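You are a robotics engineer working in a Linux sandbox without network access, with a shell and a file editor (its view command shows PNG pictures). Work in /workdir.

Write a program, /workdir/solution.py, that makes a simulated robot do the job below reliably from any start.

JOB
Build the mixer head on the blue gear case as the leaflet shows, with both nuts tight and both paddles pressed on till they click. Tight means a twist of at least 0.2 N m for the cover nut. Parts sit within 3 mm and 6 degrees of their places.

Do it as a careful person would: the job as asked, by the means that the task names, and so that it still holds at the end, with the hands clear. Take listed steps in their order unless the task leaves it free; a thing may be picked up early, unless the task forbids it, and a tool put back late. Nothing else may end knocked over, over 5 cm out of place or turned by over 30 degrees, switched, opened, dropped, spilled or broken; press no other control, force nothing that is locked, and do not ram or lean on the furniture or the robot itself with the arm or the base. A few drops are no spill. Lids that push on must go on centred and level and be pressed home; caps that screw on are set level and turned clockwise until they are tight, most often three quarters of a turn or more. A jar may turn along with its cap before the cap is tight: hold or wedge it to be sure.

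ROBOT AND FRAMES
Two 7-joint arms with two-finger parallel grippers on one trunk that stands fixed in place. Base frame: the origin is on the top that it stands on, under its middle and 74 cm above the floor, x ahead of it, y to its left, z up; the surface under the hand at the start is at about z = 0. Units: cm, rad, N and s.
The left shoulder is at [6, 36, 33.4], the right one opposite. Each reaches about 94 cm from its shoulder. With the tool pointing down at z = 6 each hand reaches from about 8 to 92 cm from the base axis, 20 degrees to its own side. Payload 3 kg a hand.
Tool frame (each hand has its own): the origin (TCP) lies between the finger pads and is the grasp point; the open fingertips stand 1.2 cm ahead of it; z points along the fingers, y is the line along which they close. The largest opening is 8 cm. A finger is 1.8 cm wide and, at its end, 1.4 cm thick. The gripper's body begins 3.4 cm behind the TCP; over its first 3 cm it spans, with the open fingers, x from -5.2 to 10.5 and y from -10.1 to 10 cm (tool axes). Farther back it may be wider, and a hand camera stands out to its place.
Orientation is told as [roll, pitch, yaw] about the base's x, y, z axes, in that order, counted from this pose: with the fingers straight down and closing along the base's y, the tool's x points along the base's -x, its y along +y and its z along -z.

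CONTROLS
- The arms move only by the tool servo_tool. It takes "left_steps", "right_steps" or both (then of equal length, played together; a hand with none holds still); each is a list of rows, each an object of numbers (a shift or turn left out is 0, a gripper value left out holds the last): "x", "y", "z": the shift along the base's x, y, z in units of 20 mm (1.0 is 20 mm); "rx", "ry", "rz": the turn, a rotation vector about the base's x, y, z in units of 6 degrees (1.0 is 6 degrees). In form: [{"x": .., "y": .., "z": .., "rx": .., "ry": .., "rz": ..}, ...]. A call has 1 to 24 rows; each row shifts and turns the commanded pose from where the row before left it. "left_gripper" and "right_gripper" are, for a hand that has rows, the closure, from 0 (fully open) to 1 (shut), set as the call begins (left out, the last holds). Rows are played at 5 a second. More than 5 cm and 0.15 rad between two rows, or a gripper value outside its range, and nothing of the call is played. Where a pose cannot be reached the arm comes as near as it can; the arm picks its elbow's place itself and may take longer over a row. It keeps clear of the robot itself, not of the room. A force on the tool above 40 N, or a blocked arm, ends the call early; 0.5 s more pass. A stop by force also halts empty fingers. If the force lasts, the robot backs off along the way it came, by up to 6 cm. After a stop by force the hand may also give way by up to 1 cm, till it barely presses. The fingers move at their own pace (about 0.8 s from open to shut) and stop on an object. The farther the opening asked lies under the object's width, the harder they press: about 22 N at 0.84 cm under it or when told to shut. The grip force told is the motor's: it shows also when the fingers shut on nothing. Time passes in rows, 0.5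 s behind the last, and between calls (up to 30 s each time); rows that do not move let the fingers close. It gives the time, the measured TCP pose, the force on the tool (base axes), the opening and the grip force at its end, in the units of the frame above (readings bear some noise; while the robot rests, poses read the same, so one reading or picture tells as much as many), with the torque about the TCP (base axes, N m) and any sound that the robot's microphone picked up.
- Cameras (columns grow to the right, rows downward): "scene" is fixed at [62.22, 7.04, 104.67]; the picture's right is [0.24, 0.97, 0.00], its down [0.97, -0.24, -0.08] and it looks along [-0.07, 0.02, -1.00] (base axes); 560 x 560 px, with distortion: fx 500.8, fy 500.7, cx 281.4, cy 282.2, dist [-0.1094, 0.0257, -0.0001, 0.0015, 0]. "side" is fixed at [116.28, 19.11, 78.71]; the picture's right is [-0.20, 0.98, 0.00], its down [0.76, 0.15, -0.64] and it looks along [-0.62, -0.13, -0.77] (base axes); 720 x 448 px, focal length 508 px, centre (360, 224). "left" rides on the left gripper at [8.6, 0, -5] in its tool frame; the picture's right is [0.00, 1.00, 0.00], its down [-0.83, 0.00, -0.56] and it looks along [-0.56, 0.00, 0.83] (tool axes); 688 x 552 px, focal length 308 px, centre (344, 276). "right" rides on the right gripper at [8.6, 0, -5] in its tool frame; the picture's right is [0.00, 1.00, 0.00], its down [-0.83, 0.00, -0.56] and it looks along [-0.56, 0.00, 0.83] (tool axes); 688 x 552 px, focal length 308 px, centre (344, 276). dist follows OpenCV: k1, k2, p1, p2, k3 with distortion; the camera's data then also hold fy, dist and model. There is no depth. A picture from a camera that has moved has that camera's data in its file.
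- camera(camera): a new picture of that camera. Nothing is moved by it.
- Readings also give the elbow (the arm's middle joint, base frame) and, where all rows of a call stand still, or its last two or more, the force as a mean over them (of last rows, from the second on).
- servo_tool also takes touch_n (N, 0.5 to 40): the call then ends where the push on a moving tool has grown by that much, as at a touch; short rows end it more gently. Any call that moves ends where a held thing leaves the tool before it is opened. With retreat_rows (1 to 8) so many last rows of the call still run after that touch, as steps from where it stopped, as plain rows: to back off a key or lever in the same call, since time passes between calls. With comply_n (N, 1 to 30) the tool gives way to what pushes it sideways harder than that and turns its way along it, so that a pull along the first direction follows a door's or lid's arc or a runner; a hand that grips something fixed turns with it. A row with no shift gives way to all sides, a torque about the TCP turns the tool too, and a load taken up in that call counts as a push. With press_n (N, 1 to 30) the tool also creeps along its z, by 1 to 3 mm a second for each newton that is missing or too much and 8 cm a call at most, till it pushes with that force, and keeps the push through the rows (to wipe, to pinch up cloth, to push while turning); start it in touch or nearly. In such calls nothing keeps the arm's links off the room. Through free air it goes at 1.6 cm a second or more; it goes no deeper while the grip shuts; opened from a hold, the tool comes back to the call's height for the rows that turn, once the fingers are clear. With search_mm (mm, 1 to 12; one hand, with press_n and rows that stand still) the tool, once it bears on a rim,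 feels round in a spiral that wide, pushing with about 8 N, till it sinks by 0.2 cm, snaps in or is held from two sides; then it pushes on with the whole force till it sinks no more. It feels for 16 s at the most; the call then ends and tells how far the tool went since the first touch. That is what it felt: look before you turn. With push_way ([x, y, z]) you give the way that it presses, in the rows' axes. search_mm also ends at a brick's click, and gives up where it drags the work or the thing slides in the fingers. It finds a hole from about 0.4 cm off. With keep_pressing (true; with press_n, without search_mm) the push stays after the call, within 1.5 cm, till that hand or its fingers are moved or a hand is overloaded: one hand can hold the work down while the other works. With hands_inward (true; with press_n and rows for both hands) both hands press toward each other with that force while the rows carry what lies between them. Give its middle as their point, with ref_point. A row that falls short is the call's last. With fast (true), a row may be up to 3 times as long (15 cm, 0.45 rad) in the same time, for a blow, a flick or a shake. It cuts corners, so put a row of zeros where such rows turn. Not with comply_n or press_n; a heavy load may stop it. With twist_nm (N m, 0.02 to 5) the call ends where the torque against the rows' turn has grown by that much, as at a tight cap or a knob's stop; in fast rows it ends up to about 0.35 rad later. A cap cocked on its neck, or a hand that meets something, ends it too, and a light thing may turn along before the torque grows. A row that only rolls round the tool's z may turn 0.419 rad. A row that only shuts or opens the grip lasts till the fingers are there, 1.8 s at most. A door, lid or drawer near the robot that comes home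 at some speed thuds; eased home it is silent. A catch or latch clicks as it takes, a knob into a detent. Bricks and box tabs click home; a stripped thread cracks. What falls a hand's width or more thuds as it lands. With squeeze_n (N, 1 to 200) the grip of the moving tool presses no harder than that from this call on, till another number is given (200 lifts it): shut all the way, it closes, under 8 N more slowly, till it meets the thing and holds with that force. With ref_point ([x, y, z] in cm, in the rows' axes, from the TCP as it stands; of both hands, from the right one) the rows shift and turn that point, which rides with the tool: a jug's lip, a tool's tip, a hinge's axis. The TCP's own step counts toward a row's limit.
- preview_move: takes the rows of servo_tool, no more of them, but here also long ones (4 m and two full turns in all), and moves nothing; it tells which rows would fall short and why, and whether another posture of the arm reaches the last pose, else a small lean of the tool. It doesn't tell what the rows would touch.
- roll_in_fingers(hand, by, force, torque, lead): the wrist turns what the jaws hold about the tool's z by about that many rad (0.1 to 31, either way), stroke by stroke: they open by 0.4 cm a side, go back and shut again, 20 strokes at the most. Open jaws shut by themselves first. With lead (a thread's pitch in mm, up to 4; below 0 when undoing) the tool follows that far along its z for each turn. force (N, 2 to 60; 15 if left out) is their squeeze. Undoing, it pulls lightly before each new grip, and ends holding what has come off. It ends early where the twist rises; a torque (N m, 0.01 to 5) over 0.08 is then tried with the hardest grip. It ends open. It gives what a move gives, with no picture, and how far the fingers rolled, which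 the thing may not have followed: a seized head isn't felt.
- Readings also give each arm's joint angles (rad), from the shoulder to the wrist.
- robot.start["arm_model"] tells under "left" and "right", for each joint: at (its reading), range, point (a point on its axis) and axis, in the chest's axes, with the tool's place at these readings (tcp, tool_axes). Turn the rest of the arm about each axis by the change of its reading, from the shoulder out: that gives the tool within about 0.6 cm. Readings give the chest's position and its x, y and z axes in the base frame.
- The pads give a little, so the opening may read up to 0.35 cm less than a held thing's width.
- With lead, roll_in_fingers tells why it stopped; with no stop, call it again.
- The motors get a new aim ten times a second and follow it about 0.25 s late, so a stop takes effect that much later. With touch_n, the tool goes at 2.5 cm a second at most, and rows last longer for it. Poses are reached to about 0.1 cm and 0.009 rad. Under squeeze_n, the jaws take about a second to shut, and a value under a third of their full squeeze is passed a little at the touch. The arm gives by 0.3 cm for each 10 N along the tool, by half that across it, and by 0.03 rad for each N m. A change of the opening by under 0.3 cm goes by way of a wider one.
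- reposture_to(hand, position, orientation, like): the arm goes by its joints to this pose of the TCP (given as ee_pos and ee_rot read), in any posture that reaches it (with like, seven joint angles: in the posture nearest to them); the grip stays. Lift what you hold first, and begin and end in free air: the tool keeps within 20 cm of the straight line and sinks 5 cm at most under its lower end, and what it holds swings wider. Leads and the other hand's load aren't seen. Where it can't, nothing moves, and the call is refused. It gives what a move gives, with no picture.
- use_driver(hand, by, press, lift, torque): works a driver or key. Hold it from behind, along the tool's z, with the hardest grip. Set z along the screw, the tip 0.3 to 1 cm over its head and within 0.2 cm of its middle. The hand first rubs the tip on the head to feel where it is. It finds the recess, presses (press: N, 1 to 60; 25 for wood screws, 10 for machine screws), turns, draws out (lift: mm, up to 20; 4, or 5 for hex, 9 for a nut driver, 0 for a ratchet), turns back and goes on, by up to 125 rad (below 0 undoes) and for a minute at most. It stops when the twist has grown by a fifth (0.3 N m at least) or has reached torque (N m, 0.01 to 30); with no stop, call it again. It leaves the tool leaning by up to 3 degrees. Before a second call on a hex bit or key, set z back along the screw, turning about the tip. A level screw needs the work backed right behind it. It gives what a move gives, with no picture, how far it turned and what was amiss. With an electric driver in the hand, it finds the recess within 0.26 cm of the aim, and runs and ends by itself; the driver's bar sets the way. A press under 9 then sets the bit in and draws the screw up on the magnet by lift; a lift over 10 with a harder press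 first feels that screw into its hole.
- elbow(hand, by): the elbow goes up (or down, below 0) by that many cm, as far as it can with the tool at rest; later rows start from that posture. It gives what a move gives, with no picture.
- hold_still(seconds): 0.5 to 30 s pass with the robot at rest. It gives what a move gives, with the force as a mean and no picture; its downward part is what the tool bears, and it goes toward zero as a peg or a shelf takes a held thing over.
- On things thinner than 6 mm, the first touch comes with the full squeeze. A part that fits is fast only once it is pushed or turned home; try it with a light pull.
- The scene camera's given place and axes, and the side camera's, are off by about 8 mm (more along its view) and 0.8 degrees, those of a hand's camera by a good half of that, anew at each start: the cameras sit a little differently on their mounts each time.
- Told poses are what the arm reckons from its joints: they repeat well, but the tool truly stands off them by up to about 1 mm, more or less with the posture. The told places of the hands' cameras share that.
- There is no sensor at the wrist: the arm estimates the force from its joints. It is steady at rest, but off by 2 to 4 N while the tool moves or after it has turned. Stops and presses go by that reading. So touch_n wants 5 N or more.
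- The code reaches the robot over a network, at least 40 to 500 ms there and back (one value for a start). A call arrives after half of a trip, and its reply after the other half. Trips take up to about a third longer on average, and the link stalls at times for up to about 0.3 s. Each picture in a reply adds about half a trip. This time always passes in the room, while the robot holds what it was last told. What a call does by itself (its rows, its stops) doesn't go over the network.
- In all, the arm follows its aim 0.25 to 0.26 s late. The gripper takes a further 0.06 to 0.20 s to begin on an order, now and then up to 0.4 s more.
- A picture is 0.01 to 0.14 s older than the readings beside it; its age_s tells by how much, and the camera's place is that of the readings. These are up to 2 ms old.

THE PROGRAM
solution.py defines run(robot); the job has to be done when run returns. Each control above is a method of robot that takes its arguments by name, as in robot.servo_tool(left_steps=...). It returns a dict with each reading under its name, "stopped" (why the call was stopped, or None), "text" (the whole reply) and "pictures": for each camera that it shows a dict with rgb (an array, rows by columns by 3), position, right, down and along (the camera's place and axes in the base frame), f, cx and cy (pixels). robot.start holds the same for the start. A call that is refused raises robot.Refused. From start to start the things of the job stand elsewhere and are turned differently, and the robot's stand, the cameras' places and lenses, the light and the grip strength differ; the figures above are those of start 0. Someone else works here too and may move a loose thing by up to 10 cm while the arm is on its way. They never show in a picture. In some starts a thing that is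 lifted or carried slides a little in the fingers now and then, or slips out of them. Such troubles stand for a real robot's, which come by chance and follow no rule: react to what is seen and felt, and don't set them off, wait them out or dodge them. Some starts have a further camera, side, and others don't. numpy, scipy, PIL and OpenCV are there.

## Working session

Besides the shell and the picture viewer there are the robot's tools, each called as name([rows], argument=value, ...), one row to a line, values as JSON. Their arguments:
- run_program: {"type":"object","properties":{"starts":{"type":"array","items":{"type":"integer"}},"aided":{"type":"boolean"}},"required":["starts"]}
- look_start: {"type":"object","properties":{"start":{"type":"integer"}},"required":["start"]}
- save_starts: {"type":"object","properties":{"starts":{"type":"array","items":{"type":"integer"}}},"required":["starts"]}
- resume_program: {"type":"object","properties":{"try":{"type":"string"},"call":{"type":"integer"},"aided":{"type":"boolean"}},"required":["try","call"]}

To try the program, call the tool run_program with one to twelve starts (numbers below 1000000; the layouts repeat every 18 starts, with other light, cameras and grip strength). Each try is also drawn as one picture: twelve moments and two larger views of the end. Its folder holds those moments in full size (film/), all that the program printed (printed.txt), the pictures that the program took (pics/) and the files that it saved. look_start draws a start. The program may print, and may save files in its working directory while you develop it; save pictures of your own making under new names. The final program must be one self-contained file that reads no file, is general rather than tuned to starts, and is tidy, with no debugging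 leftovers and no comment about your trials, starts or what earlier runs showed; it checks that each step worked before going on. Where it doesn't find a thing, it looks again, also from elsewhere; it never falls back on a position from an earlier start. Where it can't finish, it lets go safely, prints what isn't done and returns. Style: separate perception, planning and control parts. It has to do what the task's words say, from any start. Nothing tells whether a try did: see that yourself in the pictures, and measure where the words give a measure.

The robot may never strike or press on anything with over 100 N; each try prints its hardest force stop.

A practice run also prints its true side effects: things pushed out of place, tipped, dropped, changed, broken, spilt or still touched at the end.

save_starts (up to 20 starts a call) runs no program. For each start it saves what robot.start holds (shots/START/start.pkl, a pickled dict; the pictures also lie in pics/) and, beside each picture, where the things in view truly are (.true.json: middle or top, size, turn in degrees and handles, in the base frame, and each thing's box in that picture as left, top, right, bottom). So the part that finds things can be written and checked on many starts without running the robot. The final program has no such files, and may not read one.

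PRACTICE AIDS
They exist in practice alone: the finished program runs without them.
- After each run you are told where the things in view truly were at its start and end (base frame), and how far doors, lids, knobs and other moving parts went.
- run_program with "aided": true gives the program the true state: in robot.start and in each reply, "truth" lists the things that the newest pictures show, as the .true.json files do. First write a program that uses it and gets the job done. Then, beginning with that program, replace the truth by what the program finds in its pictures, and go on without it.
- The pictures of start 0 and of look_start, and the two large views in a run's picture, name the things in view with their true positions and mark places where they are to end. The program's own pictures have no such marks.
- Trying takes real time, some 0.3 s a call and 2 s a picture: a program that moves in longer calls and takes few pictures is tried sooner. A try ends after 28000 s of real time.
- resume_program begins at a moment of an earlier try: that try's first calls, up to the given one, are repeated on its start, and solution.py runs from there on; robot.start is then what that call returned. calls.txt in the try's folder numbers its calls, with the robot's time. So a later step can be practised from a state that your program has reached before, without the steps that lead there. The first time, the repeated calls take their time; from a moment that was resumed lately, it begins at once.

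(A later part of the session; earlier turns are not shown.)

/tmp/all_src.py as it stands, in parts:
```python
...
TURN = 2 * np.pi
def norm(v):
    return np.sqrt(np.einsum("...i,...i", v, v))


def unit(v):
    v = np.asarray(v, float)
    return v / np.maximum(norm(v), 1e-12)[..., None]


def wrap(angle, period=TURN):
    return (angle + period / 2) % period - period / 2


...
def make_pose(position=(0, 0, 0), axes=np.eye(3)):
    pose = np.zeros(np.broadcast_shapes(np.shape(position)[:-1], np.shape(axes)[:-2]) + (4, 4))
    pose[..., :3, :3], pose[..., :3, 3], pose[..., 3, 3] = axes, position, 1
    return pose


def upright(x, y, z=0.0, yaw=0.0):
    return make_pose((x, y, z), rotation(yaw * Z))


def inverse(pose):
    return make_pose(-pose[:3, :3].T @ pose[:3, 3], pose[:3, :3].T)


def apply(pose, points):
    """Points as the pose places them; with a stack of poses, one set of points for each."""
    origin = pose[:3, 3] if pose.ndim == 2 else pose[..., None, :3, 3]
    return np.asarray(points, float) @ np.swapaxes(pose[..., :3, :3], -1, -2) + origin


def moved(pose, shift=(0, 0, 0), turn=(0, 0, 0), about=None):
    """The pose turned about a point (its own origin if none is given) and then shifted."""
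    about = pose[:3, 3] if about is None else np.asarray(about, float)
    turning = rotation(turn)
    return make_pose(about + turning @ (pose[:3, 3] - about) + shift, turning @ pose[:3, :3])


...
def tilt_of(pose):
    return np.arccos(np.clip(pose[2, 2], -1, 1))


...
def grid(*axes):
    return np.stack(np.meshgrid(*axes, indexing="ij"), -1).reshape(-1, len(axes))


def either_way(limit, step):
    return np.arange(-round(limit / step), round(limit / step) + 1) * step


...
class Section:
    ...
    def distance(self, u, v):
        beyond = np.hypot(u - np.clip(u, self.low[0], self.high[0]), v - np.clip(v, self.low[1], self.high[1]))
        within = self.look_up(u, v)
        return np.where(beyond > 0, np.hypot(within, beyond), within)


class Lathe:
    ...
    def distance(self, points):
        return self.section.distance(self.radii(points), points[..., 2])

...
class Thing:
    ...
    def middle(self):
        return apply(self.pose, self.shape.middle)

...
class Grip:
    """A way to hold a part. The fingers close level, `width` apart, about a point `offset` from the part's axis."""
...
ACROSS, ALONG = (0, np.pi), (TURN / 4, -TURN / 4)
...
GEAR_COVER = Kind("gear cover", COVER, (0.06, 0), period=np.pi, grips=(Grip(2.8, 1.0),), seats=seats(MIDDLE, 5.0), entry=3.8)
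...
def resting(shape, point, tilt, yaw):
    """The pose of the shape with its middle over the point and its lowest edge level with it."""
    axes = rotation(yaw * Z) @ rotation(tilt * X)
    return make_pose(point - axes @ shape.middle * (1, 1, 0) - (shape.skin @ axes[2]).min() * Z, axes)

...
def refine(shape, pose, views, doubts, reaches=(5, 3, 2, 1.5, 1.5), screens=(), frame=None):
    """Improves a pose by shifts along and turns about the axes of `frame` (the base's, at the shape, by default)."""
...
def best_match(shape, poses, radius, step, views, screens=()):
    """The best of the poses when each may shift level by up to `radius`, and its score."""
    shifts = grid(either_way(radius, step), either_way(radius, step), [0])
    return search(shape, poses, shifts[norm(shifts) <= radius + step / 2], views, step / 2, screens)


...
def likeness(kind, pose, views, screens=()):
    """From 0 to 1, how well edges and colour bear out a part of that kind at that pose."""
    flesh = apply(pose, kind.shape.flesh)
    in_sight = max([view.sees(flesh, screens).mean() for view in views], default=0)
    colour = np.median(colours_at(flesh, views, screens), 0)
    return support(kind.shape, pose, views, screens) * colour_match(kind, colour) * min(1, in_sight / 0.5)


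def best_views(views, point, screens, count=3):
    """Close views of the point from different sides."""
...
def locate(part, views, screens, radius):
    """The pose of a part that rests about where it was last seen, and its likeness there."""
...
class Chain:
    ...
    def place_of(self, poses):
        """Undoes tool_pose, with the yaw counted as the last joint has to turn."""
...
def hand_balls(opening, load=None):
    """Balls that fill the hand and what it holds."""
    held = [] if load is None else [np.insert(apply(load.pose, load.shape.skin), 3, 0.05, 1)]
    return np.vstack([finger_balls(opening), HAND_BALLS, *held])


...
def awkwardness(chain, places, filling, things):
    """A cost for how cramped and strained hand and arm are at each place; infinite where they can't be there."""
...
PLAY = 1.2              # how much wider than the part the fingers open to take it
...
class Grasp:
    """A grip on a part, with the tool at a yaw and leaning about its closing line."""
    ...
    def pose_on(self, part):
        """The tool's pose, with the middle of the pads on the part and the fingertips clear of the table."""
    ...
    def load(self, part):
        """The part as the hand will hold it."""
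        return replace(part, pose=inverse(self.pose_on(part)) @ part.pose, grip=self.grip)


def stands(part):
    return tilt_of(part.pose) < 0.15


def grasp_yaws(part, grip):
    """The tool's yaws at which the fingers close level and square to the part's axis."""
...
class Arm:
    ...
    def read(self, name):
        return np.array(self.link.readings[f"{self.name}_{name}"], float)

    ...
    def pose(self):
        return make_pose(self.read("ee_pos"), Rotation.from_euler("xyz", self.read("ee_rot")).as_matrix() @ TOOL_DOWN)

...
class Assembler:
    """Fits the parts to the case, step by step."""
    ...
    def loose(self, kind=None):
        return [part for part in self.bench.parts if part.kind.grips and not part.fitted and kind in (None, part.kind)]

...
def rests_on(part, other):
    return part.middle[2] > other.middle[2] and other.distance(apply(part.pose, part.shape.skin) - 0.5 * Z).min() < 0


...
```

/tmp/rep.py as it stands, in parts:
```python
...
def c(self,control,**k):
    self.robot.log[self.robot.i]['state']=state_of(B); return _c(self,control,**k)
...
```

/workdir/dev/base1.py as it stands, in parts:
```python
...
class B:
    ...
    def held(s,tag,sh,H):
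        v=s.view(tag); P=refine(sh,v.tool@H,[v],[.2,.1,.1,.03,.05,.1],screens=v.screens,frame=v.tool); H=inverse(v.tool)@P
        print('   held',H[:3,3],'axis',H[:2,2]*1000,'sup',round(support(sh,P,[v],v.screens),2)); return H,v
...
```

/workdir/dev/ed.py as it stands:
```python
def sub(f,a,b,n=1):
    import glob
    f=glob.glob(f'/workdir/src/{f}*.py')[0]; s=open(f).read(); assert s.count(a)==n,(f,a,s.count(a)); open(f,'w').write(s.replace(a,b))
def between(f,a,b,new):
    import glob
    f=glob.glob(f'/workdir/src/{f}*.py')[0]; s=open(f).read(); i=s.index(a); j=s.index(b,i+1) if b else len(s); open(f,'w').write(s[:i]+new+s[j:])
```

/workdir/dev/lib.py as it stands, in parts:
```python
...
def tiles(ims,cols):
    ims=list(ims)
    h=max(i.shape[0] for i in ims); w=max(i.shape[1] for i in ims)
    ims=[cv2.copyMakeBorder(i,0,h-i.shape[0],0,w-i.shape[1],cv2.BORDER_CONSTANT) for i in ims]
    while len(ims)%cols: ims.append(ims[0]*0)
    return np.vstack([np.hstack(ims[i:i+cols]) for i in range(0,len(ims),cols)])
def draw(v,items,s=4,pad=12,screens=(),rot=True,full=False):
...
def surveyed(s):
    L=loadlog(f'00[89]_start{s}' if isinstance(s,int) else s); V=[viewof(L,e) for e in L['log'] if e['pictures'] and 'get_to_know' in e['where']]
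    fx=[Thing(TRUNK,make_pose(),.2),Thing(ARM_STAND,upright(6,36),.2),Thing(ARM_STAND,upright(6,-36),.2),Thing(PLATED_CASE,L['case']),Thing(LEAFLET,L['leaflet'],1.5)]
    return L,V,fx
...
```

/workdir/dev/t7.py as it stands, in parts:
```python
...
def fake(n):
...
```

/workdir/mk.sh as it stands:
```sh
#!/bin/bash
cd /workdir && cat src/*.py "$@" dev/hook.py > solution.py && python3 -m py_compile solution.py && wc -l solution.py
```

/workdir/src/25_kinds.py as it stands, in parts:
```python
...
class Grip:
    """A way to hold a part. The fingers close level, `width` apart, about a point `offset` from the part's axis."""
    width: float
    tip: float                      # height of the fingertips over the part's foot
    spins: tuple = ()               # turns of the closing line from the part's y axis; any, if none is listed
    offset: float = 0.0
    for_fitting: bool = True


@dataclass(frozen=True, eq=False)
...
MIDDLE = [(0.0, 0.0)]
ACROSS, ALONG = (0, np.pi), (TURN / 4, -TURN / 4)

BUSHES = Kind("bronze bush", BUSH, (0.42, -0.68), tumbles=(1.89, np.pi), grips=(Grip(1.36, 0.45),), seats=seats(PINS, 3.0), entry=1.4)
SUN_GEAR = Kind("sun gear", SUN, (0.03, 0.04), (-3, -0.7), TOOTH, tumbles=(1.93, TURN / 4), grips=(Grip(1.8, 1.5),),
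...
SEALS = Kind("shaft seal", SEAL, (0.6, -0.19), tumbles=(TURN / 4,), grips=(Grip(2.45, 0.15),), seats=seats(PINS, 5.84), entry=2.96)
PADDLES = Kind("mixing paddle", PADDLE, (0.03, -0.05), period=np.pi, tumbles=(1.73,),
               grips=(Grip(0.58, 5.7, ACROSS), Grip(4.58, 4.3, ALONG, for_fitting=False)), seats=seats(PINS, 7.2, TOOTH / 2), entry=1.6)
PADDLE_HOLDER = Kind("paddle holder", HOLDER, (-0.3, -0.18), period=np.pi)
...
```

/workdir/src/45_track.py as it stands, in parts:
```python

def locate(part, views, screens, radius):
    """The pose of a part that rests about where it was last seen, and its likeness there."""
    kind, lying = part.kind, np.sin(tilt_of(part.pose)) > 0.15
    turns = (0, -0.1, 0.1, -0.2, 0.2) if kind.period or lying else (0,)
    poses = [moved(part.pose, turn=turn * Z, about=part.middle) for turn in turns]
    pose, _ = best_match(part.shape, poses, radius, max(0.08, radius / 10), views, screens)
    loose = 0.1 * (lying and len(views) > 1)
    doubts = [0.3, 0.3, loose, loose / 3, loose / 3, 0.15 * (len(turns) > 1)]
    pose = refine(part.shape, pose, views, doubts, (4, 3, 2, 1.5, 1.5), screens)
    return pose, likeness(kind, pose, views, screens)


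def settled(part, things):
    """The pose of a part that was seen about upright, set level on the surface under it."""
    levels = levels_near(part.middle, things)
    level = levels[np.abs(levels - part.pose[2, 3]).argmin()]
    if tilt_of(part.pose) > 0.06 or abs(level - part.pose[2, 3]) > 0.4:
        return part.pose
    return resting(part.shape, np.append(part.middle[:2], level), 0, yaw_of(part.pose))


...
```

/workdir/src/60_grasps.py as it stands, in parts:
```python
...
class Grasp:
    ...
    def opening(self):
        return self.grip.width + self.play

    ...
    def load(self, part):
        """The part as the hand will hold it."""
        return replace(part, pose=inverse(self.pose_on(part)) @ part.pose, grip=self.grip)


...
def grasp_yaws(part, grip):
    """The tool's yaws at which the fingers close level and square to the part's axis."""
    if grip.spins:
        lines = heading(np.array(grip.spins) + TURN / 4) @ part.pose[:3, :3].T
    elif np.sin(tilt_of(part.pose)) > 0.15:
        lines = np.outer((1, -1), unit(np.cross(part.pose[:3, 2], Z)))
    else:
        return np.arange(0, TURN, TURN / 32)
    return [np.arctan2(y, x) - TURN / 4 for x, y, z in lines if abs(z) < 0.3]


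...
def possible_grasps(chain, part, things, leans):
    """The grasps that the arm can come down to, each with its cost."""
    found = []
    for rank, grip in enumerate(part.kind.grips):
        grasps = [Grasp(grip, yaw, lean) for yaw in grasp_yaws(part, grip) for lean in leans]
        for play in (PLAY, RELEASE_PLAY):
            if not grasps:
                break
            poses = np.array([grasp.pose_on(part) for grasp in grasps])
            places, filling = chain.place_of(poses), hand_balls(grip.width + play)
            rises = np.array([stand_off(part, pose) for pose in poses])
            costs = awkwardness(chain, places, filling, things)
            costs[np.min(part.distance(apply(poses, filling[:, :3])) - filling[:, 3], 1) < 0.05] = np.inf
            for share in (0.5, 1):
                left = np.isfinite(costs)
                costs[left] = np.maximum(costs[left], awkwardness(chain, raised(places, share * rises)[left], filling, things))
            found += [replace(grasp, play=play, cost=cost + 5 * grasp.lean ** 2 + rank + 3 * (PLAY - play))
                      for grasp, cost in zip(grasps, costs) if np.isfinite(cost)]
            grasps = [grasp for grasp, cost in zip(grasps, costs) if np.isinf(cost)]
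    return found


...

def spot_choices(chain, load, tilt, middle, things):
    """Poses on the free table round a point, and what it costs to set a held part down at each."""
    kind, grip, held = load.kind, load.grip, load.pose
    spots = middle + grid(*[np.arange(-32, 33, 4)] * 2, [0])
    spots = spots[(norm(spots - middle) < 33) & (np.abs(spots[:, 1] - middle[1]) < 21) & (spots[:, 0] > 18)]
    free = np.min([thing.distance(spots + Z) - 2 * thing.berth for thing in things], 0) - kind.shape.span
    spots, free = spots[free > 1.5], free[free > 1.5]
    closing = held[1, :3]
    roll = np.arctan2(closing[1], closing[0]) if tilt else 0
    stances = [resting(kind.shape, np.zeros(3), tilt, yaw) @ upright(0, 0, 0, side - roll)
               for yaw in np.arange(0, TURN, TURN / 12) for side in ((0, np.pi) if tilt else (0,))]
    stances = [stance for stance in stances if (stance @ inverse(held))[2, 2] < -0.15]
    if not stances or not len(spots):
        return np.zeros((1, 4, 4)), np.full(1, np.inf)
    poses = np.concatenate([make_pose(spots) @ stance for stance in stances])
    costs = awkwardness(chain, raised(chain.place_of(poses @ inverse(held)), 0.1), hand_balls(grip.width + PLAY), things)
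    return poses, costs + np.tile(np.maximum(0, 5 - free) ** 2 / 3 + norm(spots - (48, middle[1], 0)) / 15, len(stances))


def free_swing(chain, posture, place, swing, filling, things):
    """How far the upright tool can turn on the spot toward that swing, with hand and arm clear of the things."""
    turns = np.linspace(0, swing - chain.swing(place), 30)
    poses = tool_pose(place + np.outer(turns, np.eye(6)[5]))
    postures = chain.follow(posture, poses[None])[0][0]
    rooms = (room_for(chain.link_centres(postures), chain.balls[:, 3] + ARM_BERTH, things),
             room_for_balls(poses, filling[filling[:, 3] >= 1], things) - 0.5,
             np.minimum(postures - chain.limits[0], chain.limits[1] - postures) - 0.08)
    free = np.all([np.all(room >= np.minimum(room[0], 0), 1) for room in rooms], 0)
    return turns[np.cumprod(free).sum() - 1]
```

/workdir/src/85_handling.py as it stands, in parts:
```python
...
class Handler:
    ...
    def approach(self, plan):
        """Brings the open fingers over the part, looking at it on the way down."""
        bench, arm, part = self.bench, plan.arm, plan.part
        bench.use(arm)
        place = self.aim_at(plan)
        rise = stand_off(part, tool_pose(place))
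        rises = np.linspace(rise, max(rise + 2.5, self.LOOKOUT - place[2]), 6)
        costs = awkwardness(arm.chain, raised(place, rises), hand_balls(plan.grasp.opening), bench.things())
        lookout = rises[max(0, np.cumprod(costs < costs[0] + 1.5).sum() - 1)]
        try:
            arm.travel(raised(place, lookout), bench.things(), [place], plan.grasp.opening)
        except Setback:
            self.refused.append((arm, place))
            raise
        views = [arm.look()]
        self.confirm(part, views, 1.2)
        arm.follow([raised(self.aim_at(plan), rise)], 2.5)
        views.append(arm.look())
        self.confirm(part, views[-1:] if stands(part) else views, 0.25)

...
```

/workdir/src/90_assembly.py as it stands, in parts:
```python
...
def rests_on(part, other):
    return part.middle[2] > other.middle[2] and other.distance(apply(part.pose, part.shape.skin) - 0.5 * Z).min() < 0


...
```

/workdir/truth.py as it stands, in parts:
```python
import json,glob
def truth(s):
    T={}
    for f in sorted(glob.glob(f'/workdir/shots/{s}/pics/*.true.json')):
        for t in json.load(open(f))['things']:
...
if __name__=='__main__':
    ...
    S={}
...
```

View /tmp/o.png

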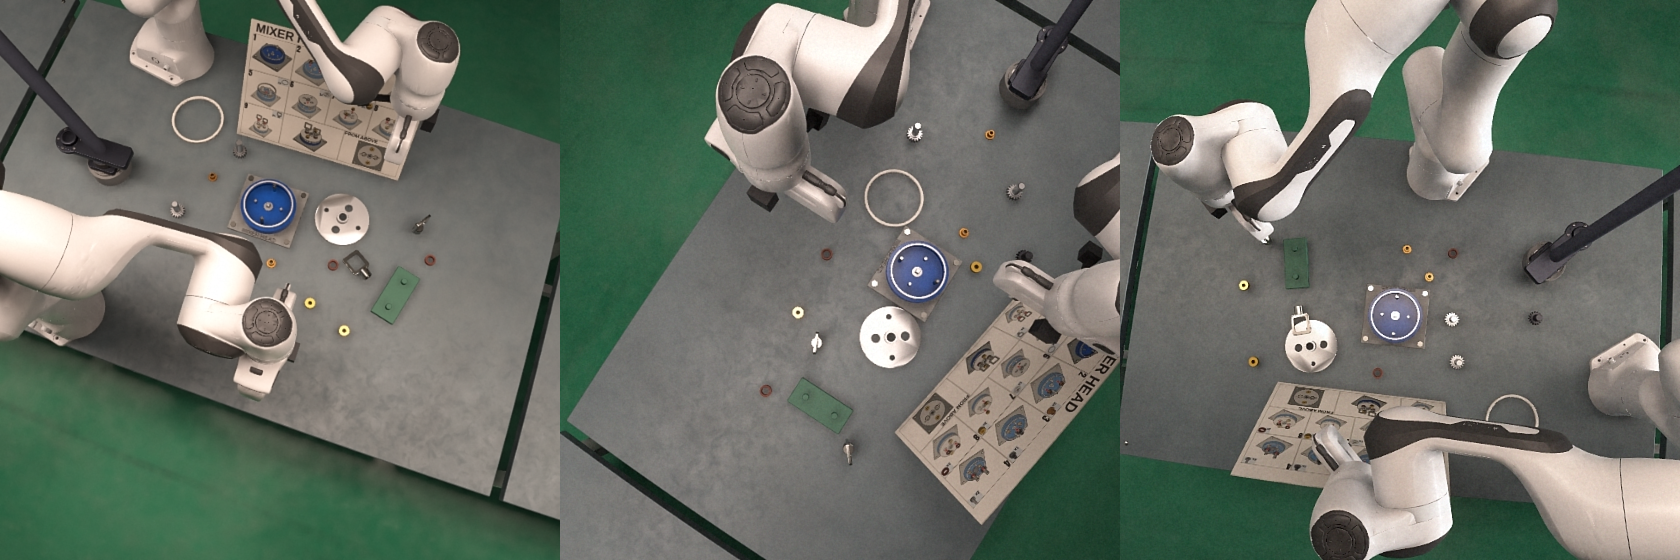

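```bash
cd /workdir && python3 - <<'E'
exec(open('/workdir/dev/ed.py').read())
sub('25','''    for_fitting: bool = True
''','''    for_fitting: bool = True
    askew: float = 0.0              # the opening needed on top, if the part first has to turn flat between the fingers
''')
sub('25','''ACROSS, ALONG = (0, np.pi), (TURN / 4, -TURN / 4)
''','''ACROSS, ALONG = (0, np.pi), (TURN / 4, -TURN / 4)
ASKEW = tuple(side + turn for side in ACROSS for turn in (-0.6, -0.3, 0.3, 0.6))
''')
sub('25','Grip(4.58, 4.3, ALONG, for_fitting=False)),','Grip(4.58, 4.3, ALONG, for_fitting=False),\n                      Grip(0.58, 5.7, ASKEW, for_fitting=False, askew=2.0)),\n              ')
sub('60','return self.grip.width + self.play','return self.grip.width + self.grip.askew + self.play')
sub('60','''        return replace(part, pose=inverse(self.pose_on(part)) @ part.pose, grip=self.grip)
''','''        held = inverse(self.pose_on(part)) @ part.pose
        turn = wrap(np.arctan2(-held[1, 0], held[1, 1]), np.pi) if self.grip.askew else 0
        return replace(part, pose=held @ upright(0, 0, 0, turn), grip=self.grip)
''')
sub('60','hand_balls(grip.width + play)','hand_balls(grip.width + grip.askew + play)')
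sub('60','''    if grip.spins:
''','''    if grip.askew and not stands(part):
        return []
    if grip.spins:
''')
between('60','def spot_choices','def free_swing','''def steep_grasps(part):
    """Poses of the tool on a lying part, leaning so far toward its top that it can then be stood up."""
    poses = [Grasp(part.grip, yaw, lean).pose_on(part) for yaw in grasp_yaws(part, part.grip) for lean in (-0.7, 0.7)]
    return [pose for pose in poses if pose[:2, 2] @ part.pose[:2, 2] < 0]


def spot_choices(chain, load, tilt, middle, things):
    """Poses on the free table round a point, and what it costs to set a held part down at each."""
    spots = middle + grid(either_way(32, 4), either_way(20, 4), [0])
    spots = spots[(norm(spots - middle) < 33) & (spots[:, 0] > 18)]
    free = np.min([thing.distance(spots + Z) - 2 * thing.berth for thing in things], 0) - load.shape.span
    spots, free = spots[free > 1.5], free[free > 1.5]
    drawbacks = np.maximum(0, 5 - free) ** 2 / 3 + norm(spots - (48, middle[1], 0)) / 15

    def costs_for(tool):
        places = chain.place_of(make_pose(spots + 0.1 * Z) @ tool)
        return awkwardness(chain, places, hand_balls(load.grip.width + PLAY), things)

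    roll = np.arctan2(load.pose[1, 1], load.pose[1, 0])
    poses, costs = [make_pose([middle])], [[np.inf]]
    for yaw, spin in itertools.product(np.arange(0, TURN, TURN / 12), (-roll, np.pi - roll) if tilt else (0,)):
        stance = resting(load.shape, np.zeros(3), tilt, yaw) @ upright(0, 0, 0, spin)
        tool = stance @ inverse(load.pose)
        if tool[2, 2] < -0.15 and len(spots):
            next_grasps = steep_grasps(replace(load, pose=stance)) if np.sin(tilt) > 0.15 else []
            poses.append(make_pose(spots) @ stance)
            costs.append(drawbacks + costs_for(tool) + np.min([costs_for(pose) for pose in next_grasps] or [0], 0))
    return np.concatenate(poses), np.concatenate(costs)


''')
sub('90','''    return part.middle[2] > other.middle[2] and other.distance(apply(part.pose, part.shape.skin) - 0.5 * Z).min() < 0
''','''    """Whether some of the part lies closely over the other."""
    skin = apply(part.pose, part.shape.skin)
    return bool(np.any((other.distance(skin - 0.8 * Z) < -0.1) & (other.distance(skin + 0.3 * Z) > 0)))
''')
E
export OMP_NUM_THREADS=1; (python3 dev/t6.py 3 010_start9 ; python3 dev/t7.py 3 9) > /tmp/1.txt & python3 dev/t7.py 8 10 12 14 > /tmp/2.txt; wait; cat /tmp/1.txt /tmp/2.txt; python3 -c "
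from truth import truth
print([t for t in truth(3) if 'paddle' in t['name'] or 'gear cover' in t['name']])"
```

```text
3 14 27s bronze  0.72; bronze  0.73; cover n 0.66; cover n 0.74; gear co 0.64; mixing  0.52 tilt 1.69; mixing  0.64; paddle  0.60; planet  0.48; planet  0.61; sealing 0.75; shaft s 0.79; shaft s 0.79; sun gea 0.54 
    wrong [(0.35, 'planet ', '[11. 10.  3.]'), (0.21, 'mixing ', '[32.  5.  4.]'), (0.19, 'planet ', '[31.  6.  2.]')]
010_start9 14 5s bronze  0.63; bronze  0.68; cover n 0.66; cover n 0.67; gear co 0.68; mixing  0.51; mixing  0.61; paddle  0.66; planet  0.50; planet  0.51; sealing 0.62; shaft s 0.75; shaft s 0.82; sun gea 0.58 
    wrong [(0.35, 'sun gea', '[ 36. -13.   2.]'), (0.33, 'sun gea', '[36. -1.  2.]'), (0.33, 'sealing', '[68.  4.  0.]')]
3 19s l3.8 l3.8 [gear [11. 10.] l lean -15 c2.3 tilt 0] l0.8 l0.1 l0.2 l4.2 l4.2 r2.5 r2.1 l5.3 r9.3 r0.0 [paddle [ 57. -28.] r lean 45 c13.5 tilt 0] r0.0
9 15s l3.7 l4.3 l0.9 l0.1 l0.2 l4.2 l3.0 l1.9 r2.7 r6.4 l8.9 l0.7 [paddle [86. 22.] l lean -15 c1.8 tilt 0] l0.0
8 29s r3.7 r3.5 [gear [  7. -11.] l lean 35 c3.9 tilt 0] l0.4 l0.1 r1.2 r6.2 r2.5 r1.4 r1.7 r4.2 [seal [82.  3.] l lean -20 c5.9 tilt 0] l4.2 l0.7 [paddle [66. -4.] l lean -10 c2.7 tilt 1.73] [paddle [61.  2.] l lean -20 c5.7 tilt 0] l0.0
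10 25s r4.1 r3.4 r0.4 r0.1 [gear [ 12. -12.] l lean -20 c2.5 tilt 0] l0.2 l4.2 l2.3 l1.4 [nut [84. 16.] l lean 15 c1.5 tilt 0] l1.3 r5.1 r4.9 [paddle [ 48. -10.] r lean -20 c2.9 tilt 1.73] [paddle [32.  2.] l lean -20 c7.9 tilt 0] l0.0 [paddle [ 84. -12.] r lean -20 c2.9 tilt 0] r0.0
12 17s l3.8 [bush [14. -0.] l lean -20 c2.0 tilt 0] l3.3 l0.8 l0.1 r0.9 r4.2 r3.4 r2.1 r2.4 r4.2 [seal [ 90. -11.] r lean 40 c6.4 tilt 0] r4.2 r0.7 [paddle [90. 10.] l lean -40 c9.5 tilt 0] l0.0
14 21s r5.6 [bush [ 4. -9.] r lean -25 c3.8 tilt 0] r3.3 r1.8 r0.2 r0.4 r4.2 r2.6 r1.4 l2.6 l4.3 l4.5 [paddle [ 68. -14.] l lean -20 c4.4 tilt 0] l0.0 [paddle [83. -4.] r lean 20 c2.3 tilt 0] r0.0
[{'name': 'gear cover', 'centre': [58.6, -20.9, 1.1], 'size': [13.2, 13.2, 2.2], 'yaw': -31.0, 'tilt': 0, 'foot_top_z': [0.0, 2.2], 'box': [345, 185, 404, 220]}, {'name': 'mixing paddle', 'centre': [51.0, -49.7, 3.6], 'size': [4.6, 2.3, 7.2], 'yaw': 105.0, 'tilt': 0, 'foot_top_z': [0.0, 7.2]}, {'name': 'mixing paddle', 'centre': [56.7, -27.7, 1.1], 'size': [4.6, 2.3, 7.2], 'yaw': -30.0, 'tilt': 91, 'foot_top_z': [0.0, 2.3], 'box': [388, 192, 423, 209]}, {'name': 'paddle holder', 'centre': [48.7, -40.0, 1.2], 'size': [6.0, 13.0, 2.4], 'yaw': -35.0, 'tilt': 0, 'foot_top_z': [0.0, 2.4], 'box': [436, 203, 487, 234]}]
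```

```bash
cd /workdir && cat > /tmp/a.py <<'E'
__name__='x'
exec(open('dev/t7.py').read())
b=fake(3); A=Assembler(b)
p=[p for p in A.loose() if not stands(p)][0]; c=A.loose(GEAR_COVER)[0]; print(p.pose,p.middle,c.pose[:3,3],rests_on(p,c),rests_on(c,p))
L,V,fx=surveyed(3); V=best_views([v for v in V if v.tool is not None],p.middle,fx)
cv2.imwrite('/tmp/o.png',tiles([draw(v,[(p.shape,p.pose)],450,30) for v in V],3))
E
OMP_NUM_THREADS=1 python3 /tmp/a.py
```

```text
[[ -0.86   0.06   0.51  54.89]
 [  0.51   0.1    0.86 -30.76]
 [  0.01   0.99  -0.12   1.42]
 [  0.     0.     0.     1.  ]] [ 56.71 -27.67   1.  ] [ 58.65 -20.83   0.  ] False False
```

View /tmp/o.png

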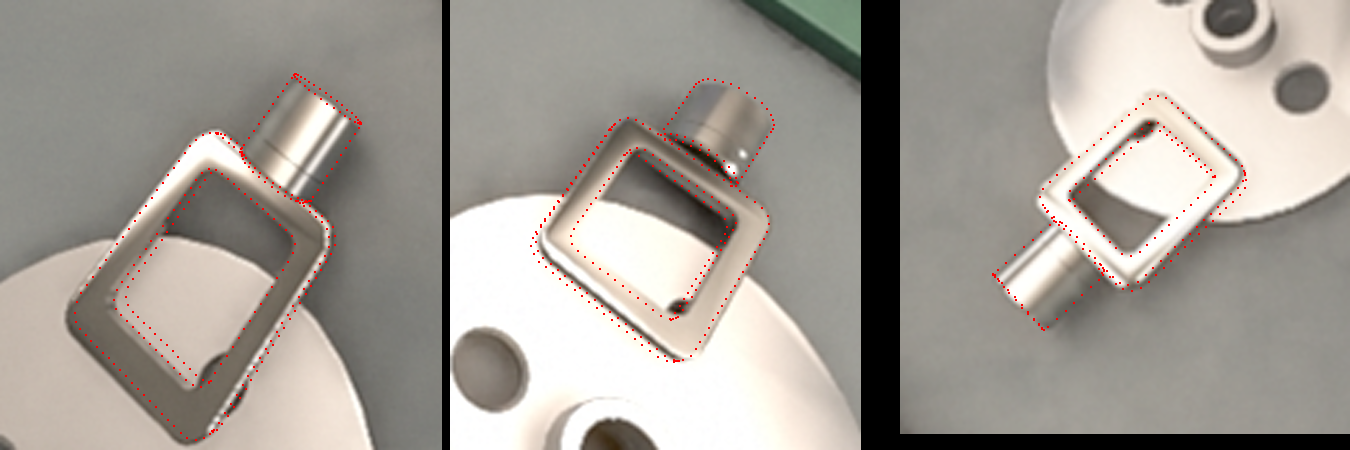

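```bash
cd /workdir && python3 - <<'E'
exec(open('/workdir/dev/ed.py').read())
sub('25','tumbles=(1.73,)','tumbles=(1.73, TURN / 4)')
between('45','def locate(','def settled','''def locate(part, views, screens, radius):
    """The pose of a part that rests about where it was last seen, and its likeness there."""
    kind, lying = part.kind, np.sin(tilt_of(part.pose)) > 0.04
    loose = 0.1 * (lying and len(views) > 1)
    across = unit(np.cross(part.pose[:3, 2], Z))
    poses = [moved(part.pose, rise * Z, turn * Z + tilt * across, part.middle) for turn, tilt, rise in
             grid(either_way(0.2 * bool(kind.period or lying), 0.1), either_way(loose, 0.05), either_way(2 * loose, 0.1))]
    pose, _ = best_match(part.shape, poses, radius, max(0.08, radius / 10), views, screens)
    doubts = [0.3, 0.3, loose, loose / 3, loose / 3, 0.15 * (len(poses) > 1)]
    pose = refine(part.shape, pose, views, doubts, (4, 3, 2, 1.5, 1.5), screens)
    return pose, likeness(kind, pose, views, screens)


''')
between('90','    skin = apply(part.pose, part.shape.skin)\n    return bool','def run','''    return other.distance(apply(part.pose, part.shape.skin) - 0.6 * Z).min() < -0.1


''')
sub('85','views[-1:] if stands(part) else views, 0.25)','views if tilt_of(part.pose) > 0.04 else views[-1:], 0.3)')
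E
export OMP_NUM_THREADS=1; (python3 dev/t6.py 3 ; python3 dev/t7.py 3) > /tmp/1.txt & python3 dev/t6.py 8 4 1 > /tmp/2.txt; wait; cat /tmp/1.txt /tmp/2.txt; ./mk.sh
```

```text
3 14 26s bronze  0.72; bronze  0.73; cover n 0.66; cover n 0.74; gear co 0.64; mixing  0.64; mixing  0.66 tilt 1.58; paddle  0.60; planet  0.48; planet  0.61; sealing 0.75; shaft s 0.79; shaft s 0.79; sun gea 0.54 
    wrong [(0.35, 'planet ', '[11. 10.  3.]'), (0.21, 'mixing ', '[32.  5.  4.]'), (0.19, 'planet ', '[31.  6.  2.]')]
3 20s l3.8 l3.8 [gear [11. 10.] l lean -15 c2.3 tilt 0] l0.8 l0.1 l0.2 l4.2 **FAIL gear cover [ 59. -21.   1.] r2.5 r2.1 l5.3 r9.3 r0.0 [paddle [ 57. -28.] r lean 40 c8.1 tilt 0] r0.0
8 14 6s bronze  0.75; bronze  0.77; cover n 0.74; cover n 0.83; gear co 0.74; mixing  0.58 tilt 1.76; mixing  0.63; paddle  0.69; planet  0.58; planet  0.60; sealing 0.64; shaft s 0.63; shaft s 0.79; sun gea 0.58 
    wrong [(0.39, 'sealing', '[59.  6.  0.]'), (0.36, 'mixing ', '[  8. -28.   6.]'), (0.35, 'planet ', '[  7. -11.   3.]')]
4 14 5s bronze  0.56 ERR 0.4 [48.87 18.81  0.76]; bronze  0.61; cover n 0.51; cover n 0.69; gear co 0.65; mixing  0.61; mixing  0.68; paddle  0.55; planet  0.51; planet  0.53; sealing 0.66; shaft s 0.76; shaft s 0.85; sun gea 0.48 
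    wrong [(0.38, 'sun gea', '[69. 14.  2.]'), (0.36, 'sealing', '[41. -8.  0.]'), (0.34, 'sun gea', '[93. 18.  2.]')]
1 14 5s bronze  0.68; bronze  0.80; cover n 0.57; cover n 0.70; gear co 0.79; mixing  0.66; mixing  0.67; paddle  0.69; planet  0.55; planet  0.55; sealing 0.70; shaft s 0.63; shaft s 0.74; sun gea 0.56 
    wrong [(0.39, 'sun gea', '[78. -5.  2.]'), (0.35, 'sun gea', '[77.  2.  2.]'), (0.29, 'sealing', '[26. -8.  0.]')]
2190 solution.py
```

```bash
cd /workdir && wc -l src/*.py && cat src/60_grasps.py
```

```text
    16 src/00_head.py
   263 src/10_geometry.py
   114 src/20_models.py
    66 src/25_kinds.py
   205 src/30_edges.py
   108 src/35_search.py
   164 src/40_finder.py
    63 src/45_track.py
    93 src/50_chain.py
   147 src/55_routes.py
   141 src/60_grasps.py
   177 src/70_control.py
   150 src/80_bench.py
   193 src/85_handling.py
   249 src/90_assembly.py
  2149 total


PLAY = 1.2              # how much wider than the part the fingers open to take it
RELEASE_PLAY = 0.6      # and to let it go
TIP_HEIGHT = 0.17       # the least height of the fingertips over the table
NUT_SWING = 2.45        # how far the tool swings to either side to turn a nut
LEANS = np.radians(np.arange(-55, 56, 5))


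@dataclass
class Grasp:
    """A grip on a part, with the tool at a yaw and leaning about its closing line."""
    grip: Grip
    yaw: float
    lean: float
    play: float = PLAY
    cost: float = 0.0

    @property
    def opening(self):
        return self.grip.width + self.grip.askew + self.play

    def pose_on(self, part):
        """The tool's pose, with the middle of the pads on the part and the fingertips clear of the table."""
        axis, closing = part.pose[:3, 2], heading(self.yaw + TURN / 4)
        axes = rotation(self.lean * closing) @ rotation(self.yaw * Z) @ TOOL_DOWN
        pad = grid((-FINGER_HALF_WIDTH, FINGER_HALF_WIDTH), [0], (-0.9, 0.7)) @ axes.T
        middle = part.pose[:3, 3] + (self.grip.tip - (pad @ axis).min()) * axis + self.grip.offset * closing
        floor = apply(part.pose, part.shape.skin)[:, 2].min()
        middle[2] = max(middle[2], max(floor, 0) + TIP_HEIGHT - pad[:, 2].min())
        return make_pose(middle - (FINGER_TIP - 0.7) * axes[:, 2], axes)

    def load(self, part):
        """The part as the hand will hold it."""
        held = inverse(self.pose_on(part)) @ part.pose
        turn = wrap(np.arctan2(-held[1, 0], held[1, 1]), np.pi) if self.grip.askew else 0
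        return replace(part, pose=held @ upright(0, 0, 0, turn), grip=self.grip)


def stands(part):
    return tilt_of(part.pose) < 0.15


def grasp_yaws(part, grip):
    """The tool's yaws at which the fingers close level and square to the part's axis."""
    if grip.askew and not stands(part):
        return []
    if grip.spins:
        lines = heading(np.array(grip.spins) + TURN / 4) @ part.pose[:3, :3].T
    elif np.sin(tilt_of(part.pose)) > 0.15:
        lines = np.outer((1, -1), unit(np.cross(part.pose[:3, 2], Z)))
    else:
        return np.arange(0, TURN, TURN / 32)
    return [np.arctan2(y, x) - TURN / 4 for x, y, z in lines if abs(z) < 0.3]


def stand_off(part, pose):
    """How far the tool has to rise from a grasp for the fingertips to be over the part."""
    return apply(part.pose, part.shape.skin)[:, 2].max() + 1.3 - apply(pose, finger_balls(0)[:, :3])[:, 2].min()


def raised(places, height):
    return places + np.multiply.outer(height, np.eye(6)[2])


def possible_grasps(chain, part, things, leans):
    """The grasps that the arm can come down to, each with its cost."""
    found = []
    for rank, grip in enumerate(part.kind.grips):
        grasps = [Grasp(grip, yaw, lean) for yaw in grasp_yaws(part, grip) for lean in leans]
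        for play in (PLAY, RELEASE_PLAY):
            if not grasps:
                break
            poses = np.array([grasp.pose_on(part) for grasp in grasps])
            places, filling = chain.place_of(poses), hand_balls(grip.width + grip.askew + play)
            rises = np.array([stand_off(part, pose) for pose in poses])
            costs = awkwardness(chain, places, filling, things)
            costs[np.min(part.distance(apply(poses, filling[:, :3])) - filling[:, 3], 1) < 0.05] = np.inf
            for share in (0.5, 1):
                left = np.isfinite(costs)
                costs[left] = np.maximum(costs[left], awkwardness(chain, raised(places, share * rises)[left], filling, things))
            found += [replace(grasp, play=play, cost=cost + 5 * grasp.lean ** 2 + rank + 3 * (PLAY - play))
                      for grasp, cost in zip(grasps, costs) if np.isfinite(cost)]
            grasps = [grasp for grasp, cost in zip(grasps, costs) if np.isinf(cost)]
    return found


def turned(pose, step):
    return np.array([pose @ upright(0, 0, 0, yaw) for yaw in np.arange(0, TURN - 0.01, step)])


def seat_choices(chain, load, seat, things):
    """The turns of a seat that suit a held part, and what it costs to bring it to each."""
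    poses = turned(seat, load.kind.period or TURN / 32)
    places, filling = chain.place_of(poses @ inverse(load.pose)), hand_balls(load.grip.width + RELEASE_PLAY)
    costs = np.max([awkwardness(chain, raised(places, load.kind.short + rise), filling, things) for rise in (0.4, 1.5)], 0)
    if load.kind is NUTS:
        costs += np.minimum(costs, 10).mean() + 2 * np.abs(chain.swing(places) - NUT_SWING)
    return poses, costs


def steep_grasps(part):
    """Poses of the tool on a lying part, leaning so far toward its top that it can then be stood up."""
    poses = [Grasp(part.grip, yaw, lean).pose_on(part) for yaw in grasp_yaws(part, part.grip) for lean in (-0.7, 0.7)]
    return [pose for pose in poses if pose[:2, 2] @ part.pose[:2, 2] < 0]


def spot_choices(chain, load, tilt, middle, things):
    """Poses on the free table round a point, and what it costs to set a held part down at each."""
    spots = middle + grid(either_way(32, 4), either_way(20, 4), [0])
    spots = spots[(norm(spots - middle) < 33) & (spots[:, 0] > 18)]
    free = np.min([thing.distance(spots + Z) - 2 * thing.berth for thing in things], 0) - load.shape.span
    spots, free = spots[free > 1.5], free[free > 1.5]
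    drawbacks = np.maximum(0, 5 - free) ** 2 / 3 + norm(spots - (48, middle[1], 0)) / 15

    def costs_for(tool):
        places = chain.place_of(make_pose(spots + 0.1 * Z) @ tool)
        return awkwardness(chain, places, hand_balls(load.grip.width + PLAY), things)

    roll = np.arctan2(load.pose[1, 1], load.pose[1, 0])
    poses, costs = [make_pose([middle])], [[np.inf]]
    for yaw, spin in itertools.product(np.arange(0, TURN, TURN / 12), (-roll, np.pi - roll) if tilt else (0,)):
        stance = resting(load.shape, np.zeros(3), tilt, yaw) @ upright(0, 0, 0, spin)
        tool = stance @ inverse(load.pose)
        if tool[2, 2] < -0.15 and len(spots):
            next_grasps = steep_grasps(replace(load, pose=stance)) if np.sin(tilt) > 0.15 else []
            poses.append(make_pose(spots) @ stance)
            costs.append(drawbacks + costs_for(tool) + np.min([costs_for(pose) for pose in next_grasps] or [0], 0))
    return np.concatenate(poses), np.concatenate(costs)


def free_swing(chain, posture, place, swing, filling, things):
    """How far the upright tool can turn on the spot toward that swing, with hand and arm clear of the things."""
    turns = np.linspace(0, swing - chain.swing(place), 30)
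    poses = tool_pose(place + np.outer(turns, np.eye(6)[5]))
    postures = chain.follow(posture, poses[None])[0][0]
    rooms = (room_for(chain.link_centres(postures), chain.balls[:, 3] + ARM_BERTH, things),
             room_for_balls(poses, filling[filling[:, 3] >= 1], things) - 0.5,
             np.minimum(postures - chain.limits[0], chain.limits[1] - postures) - 0.08)
    free = np.all([np.all(room >= np.minimum(room[0], 0), 1) for room in rooms], 0)
    return turns[np.cumprod(free).sum() - 1]
```

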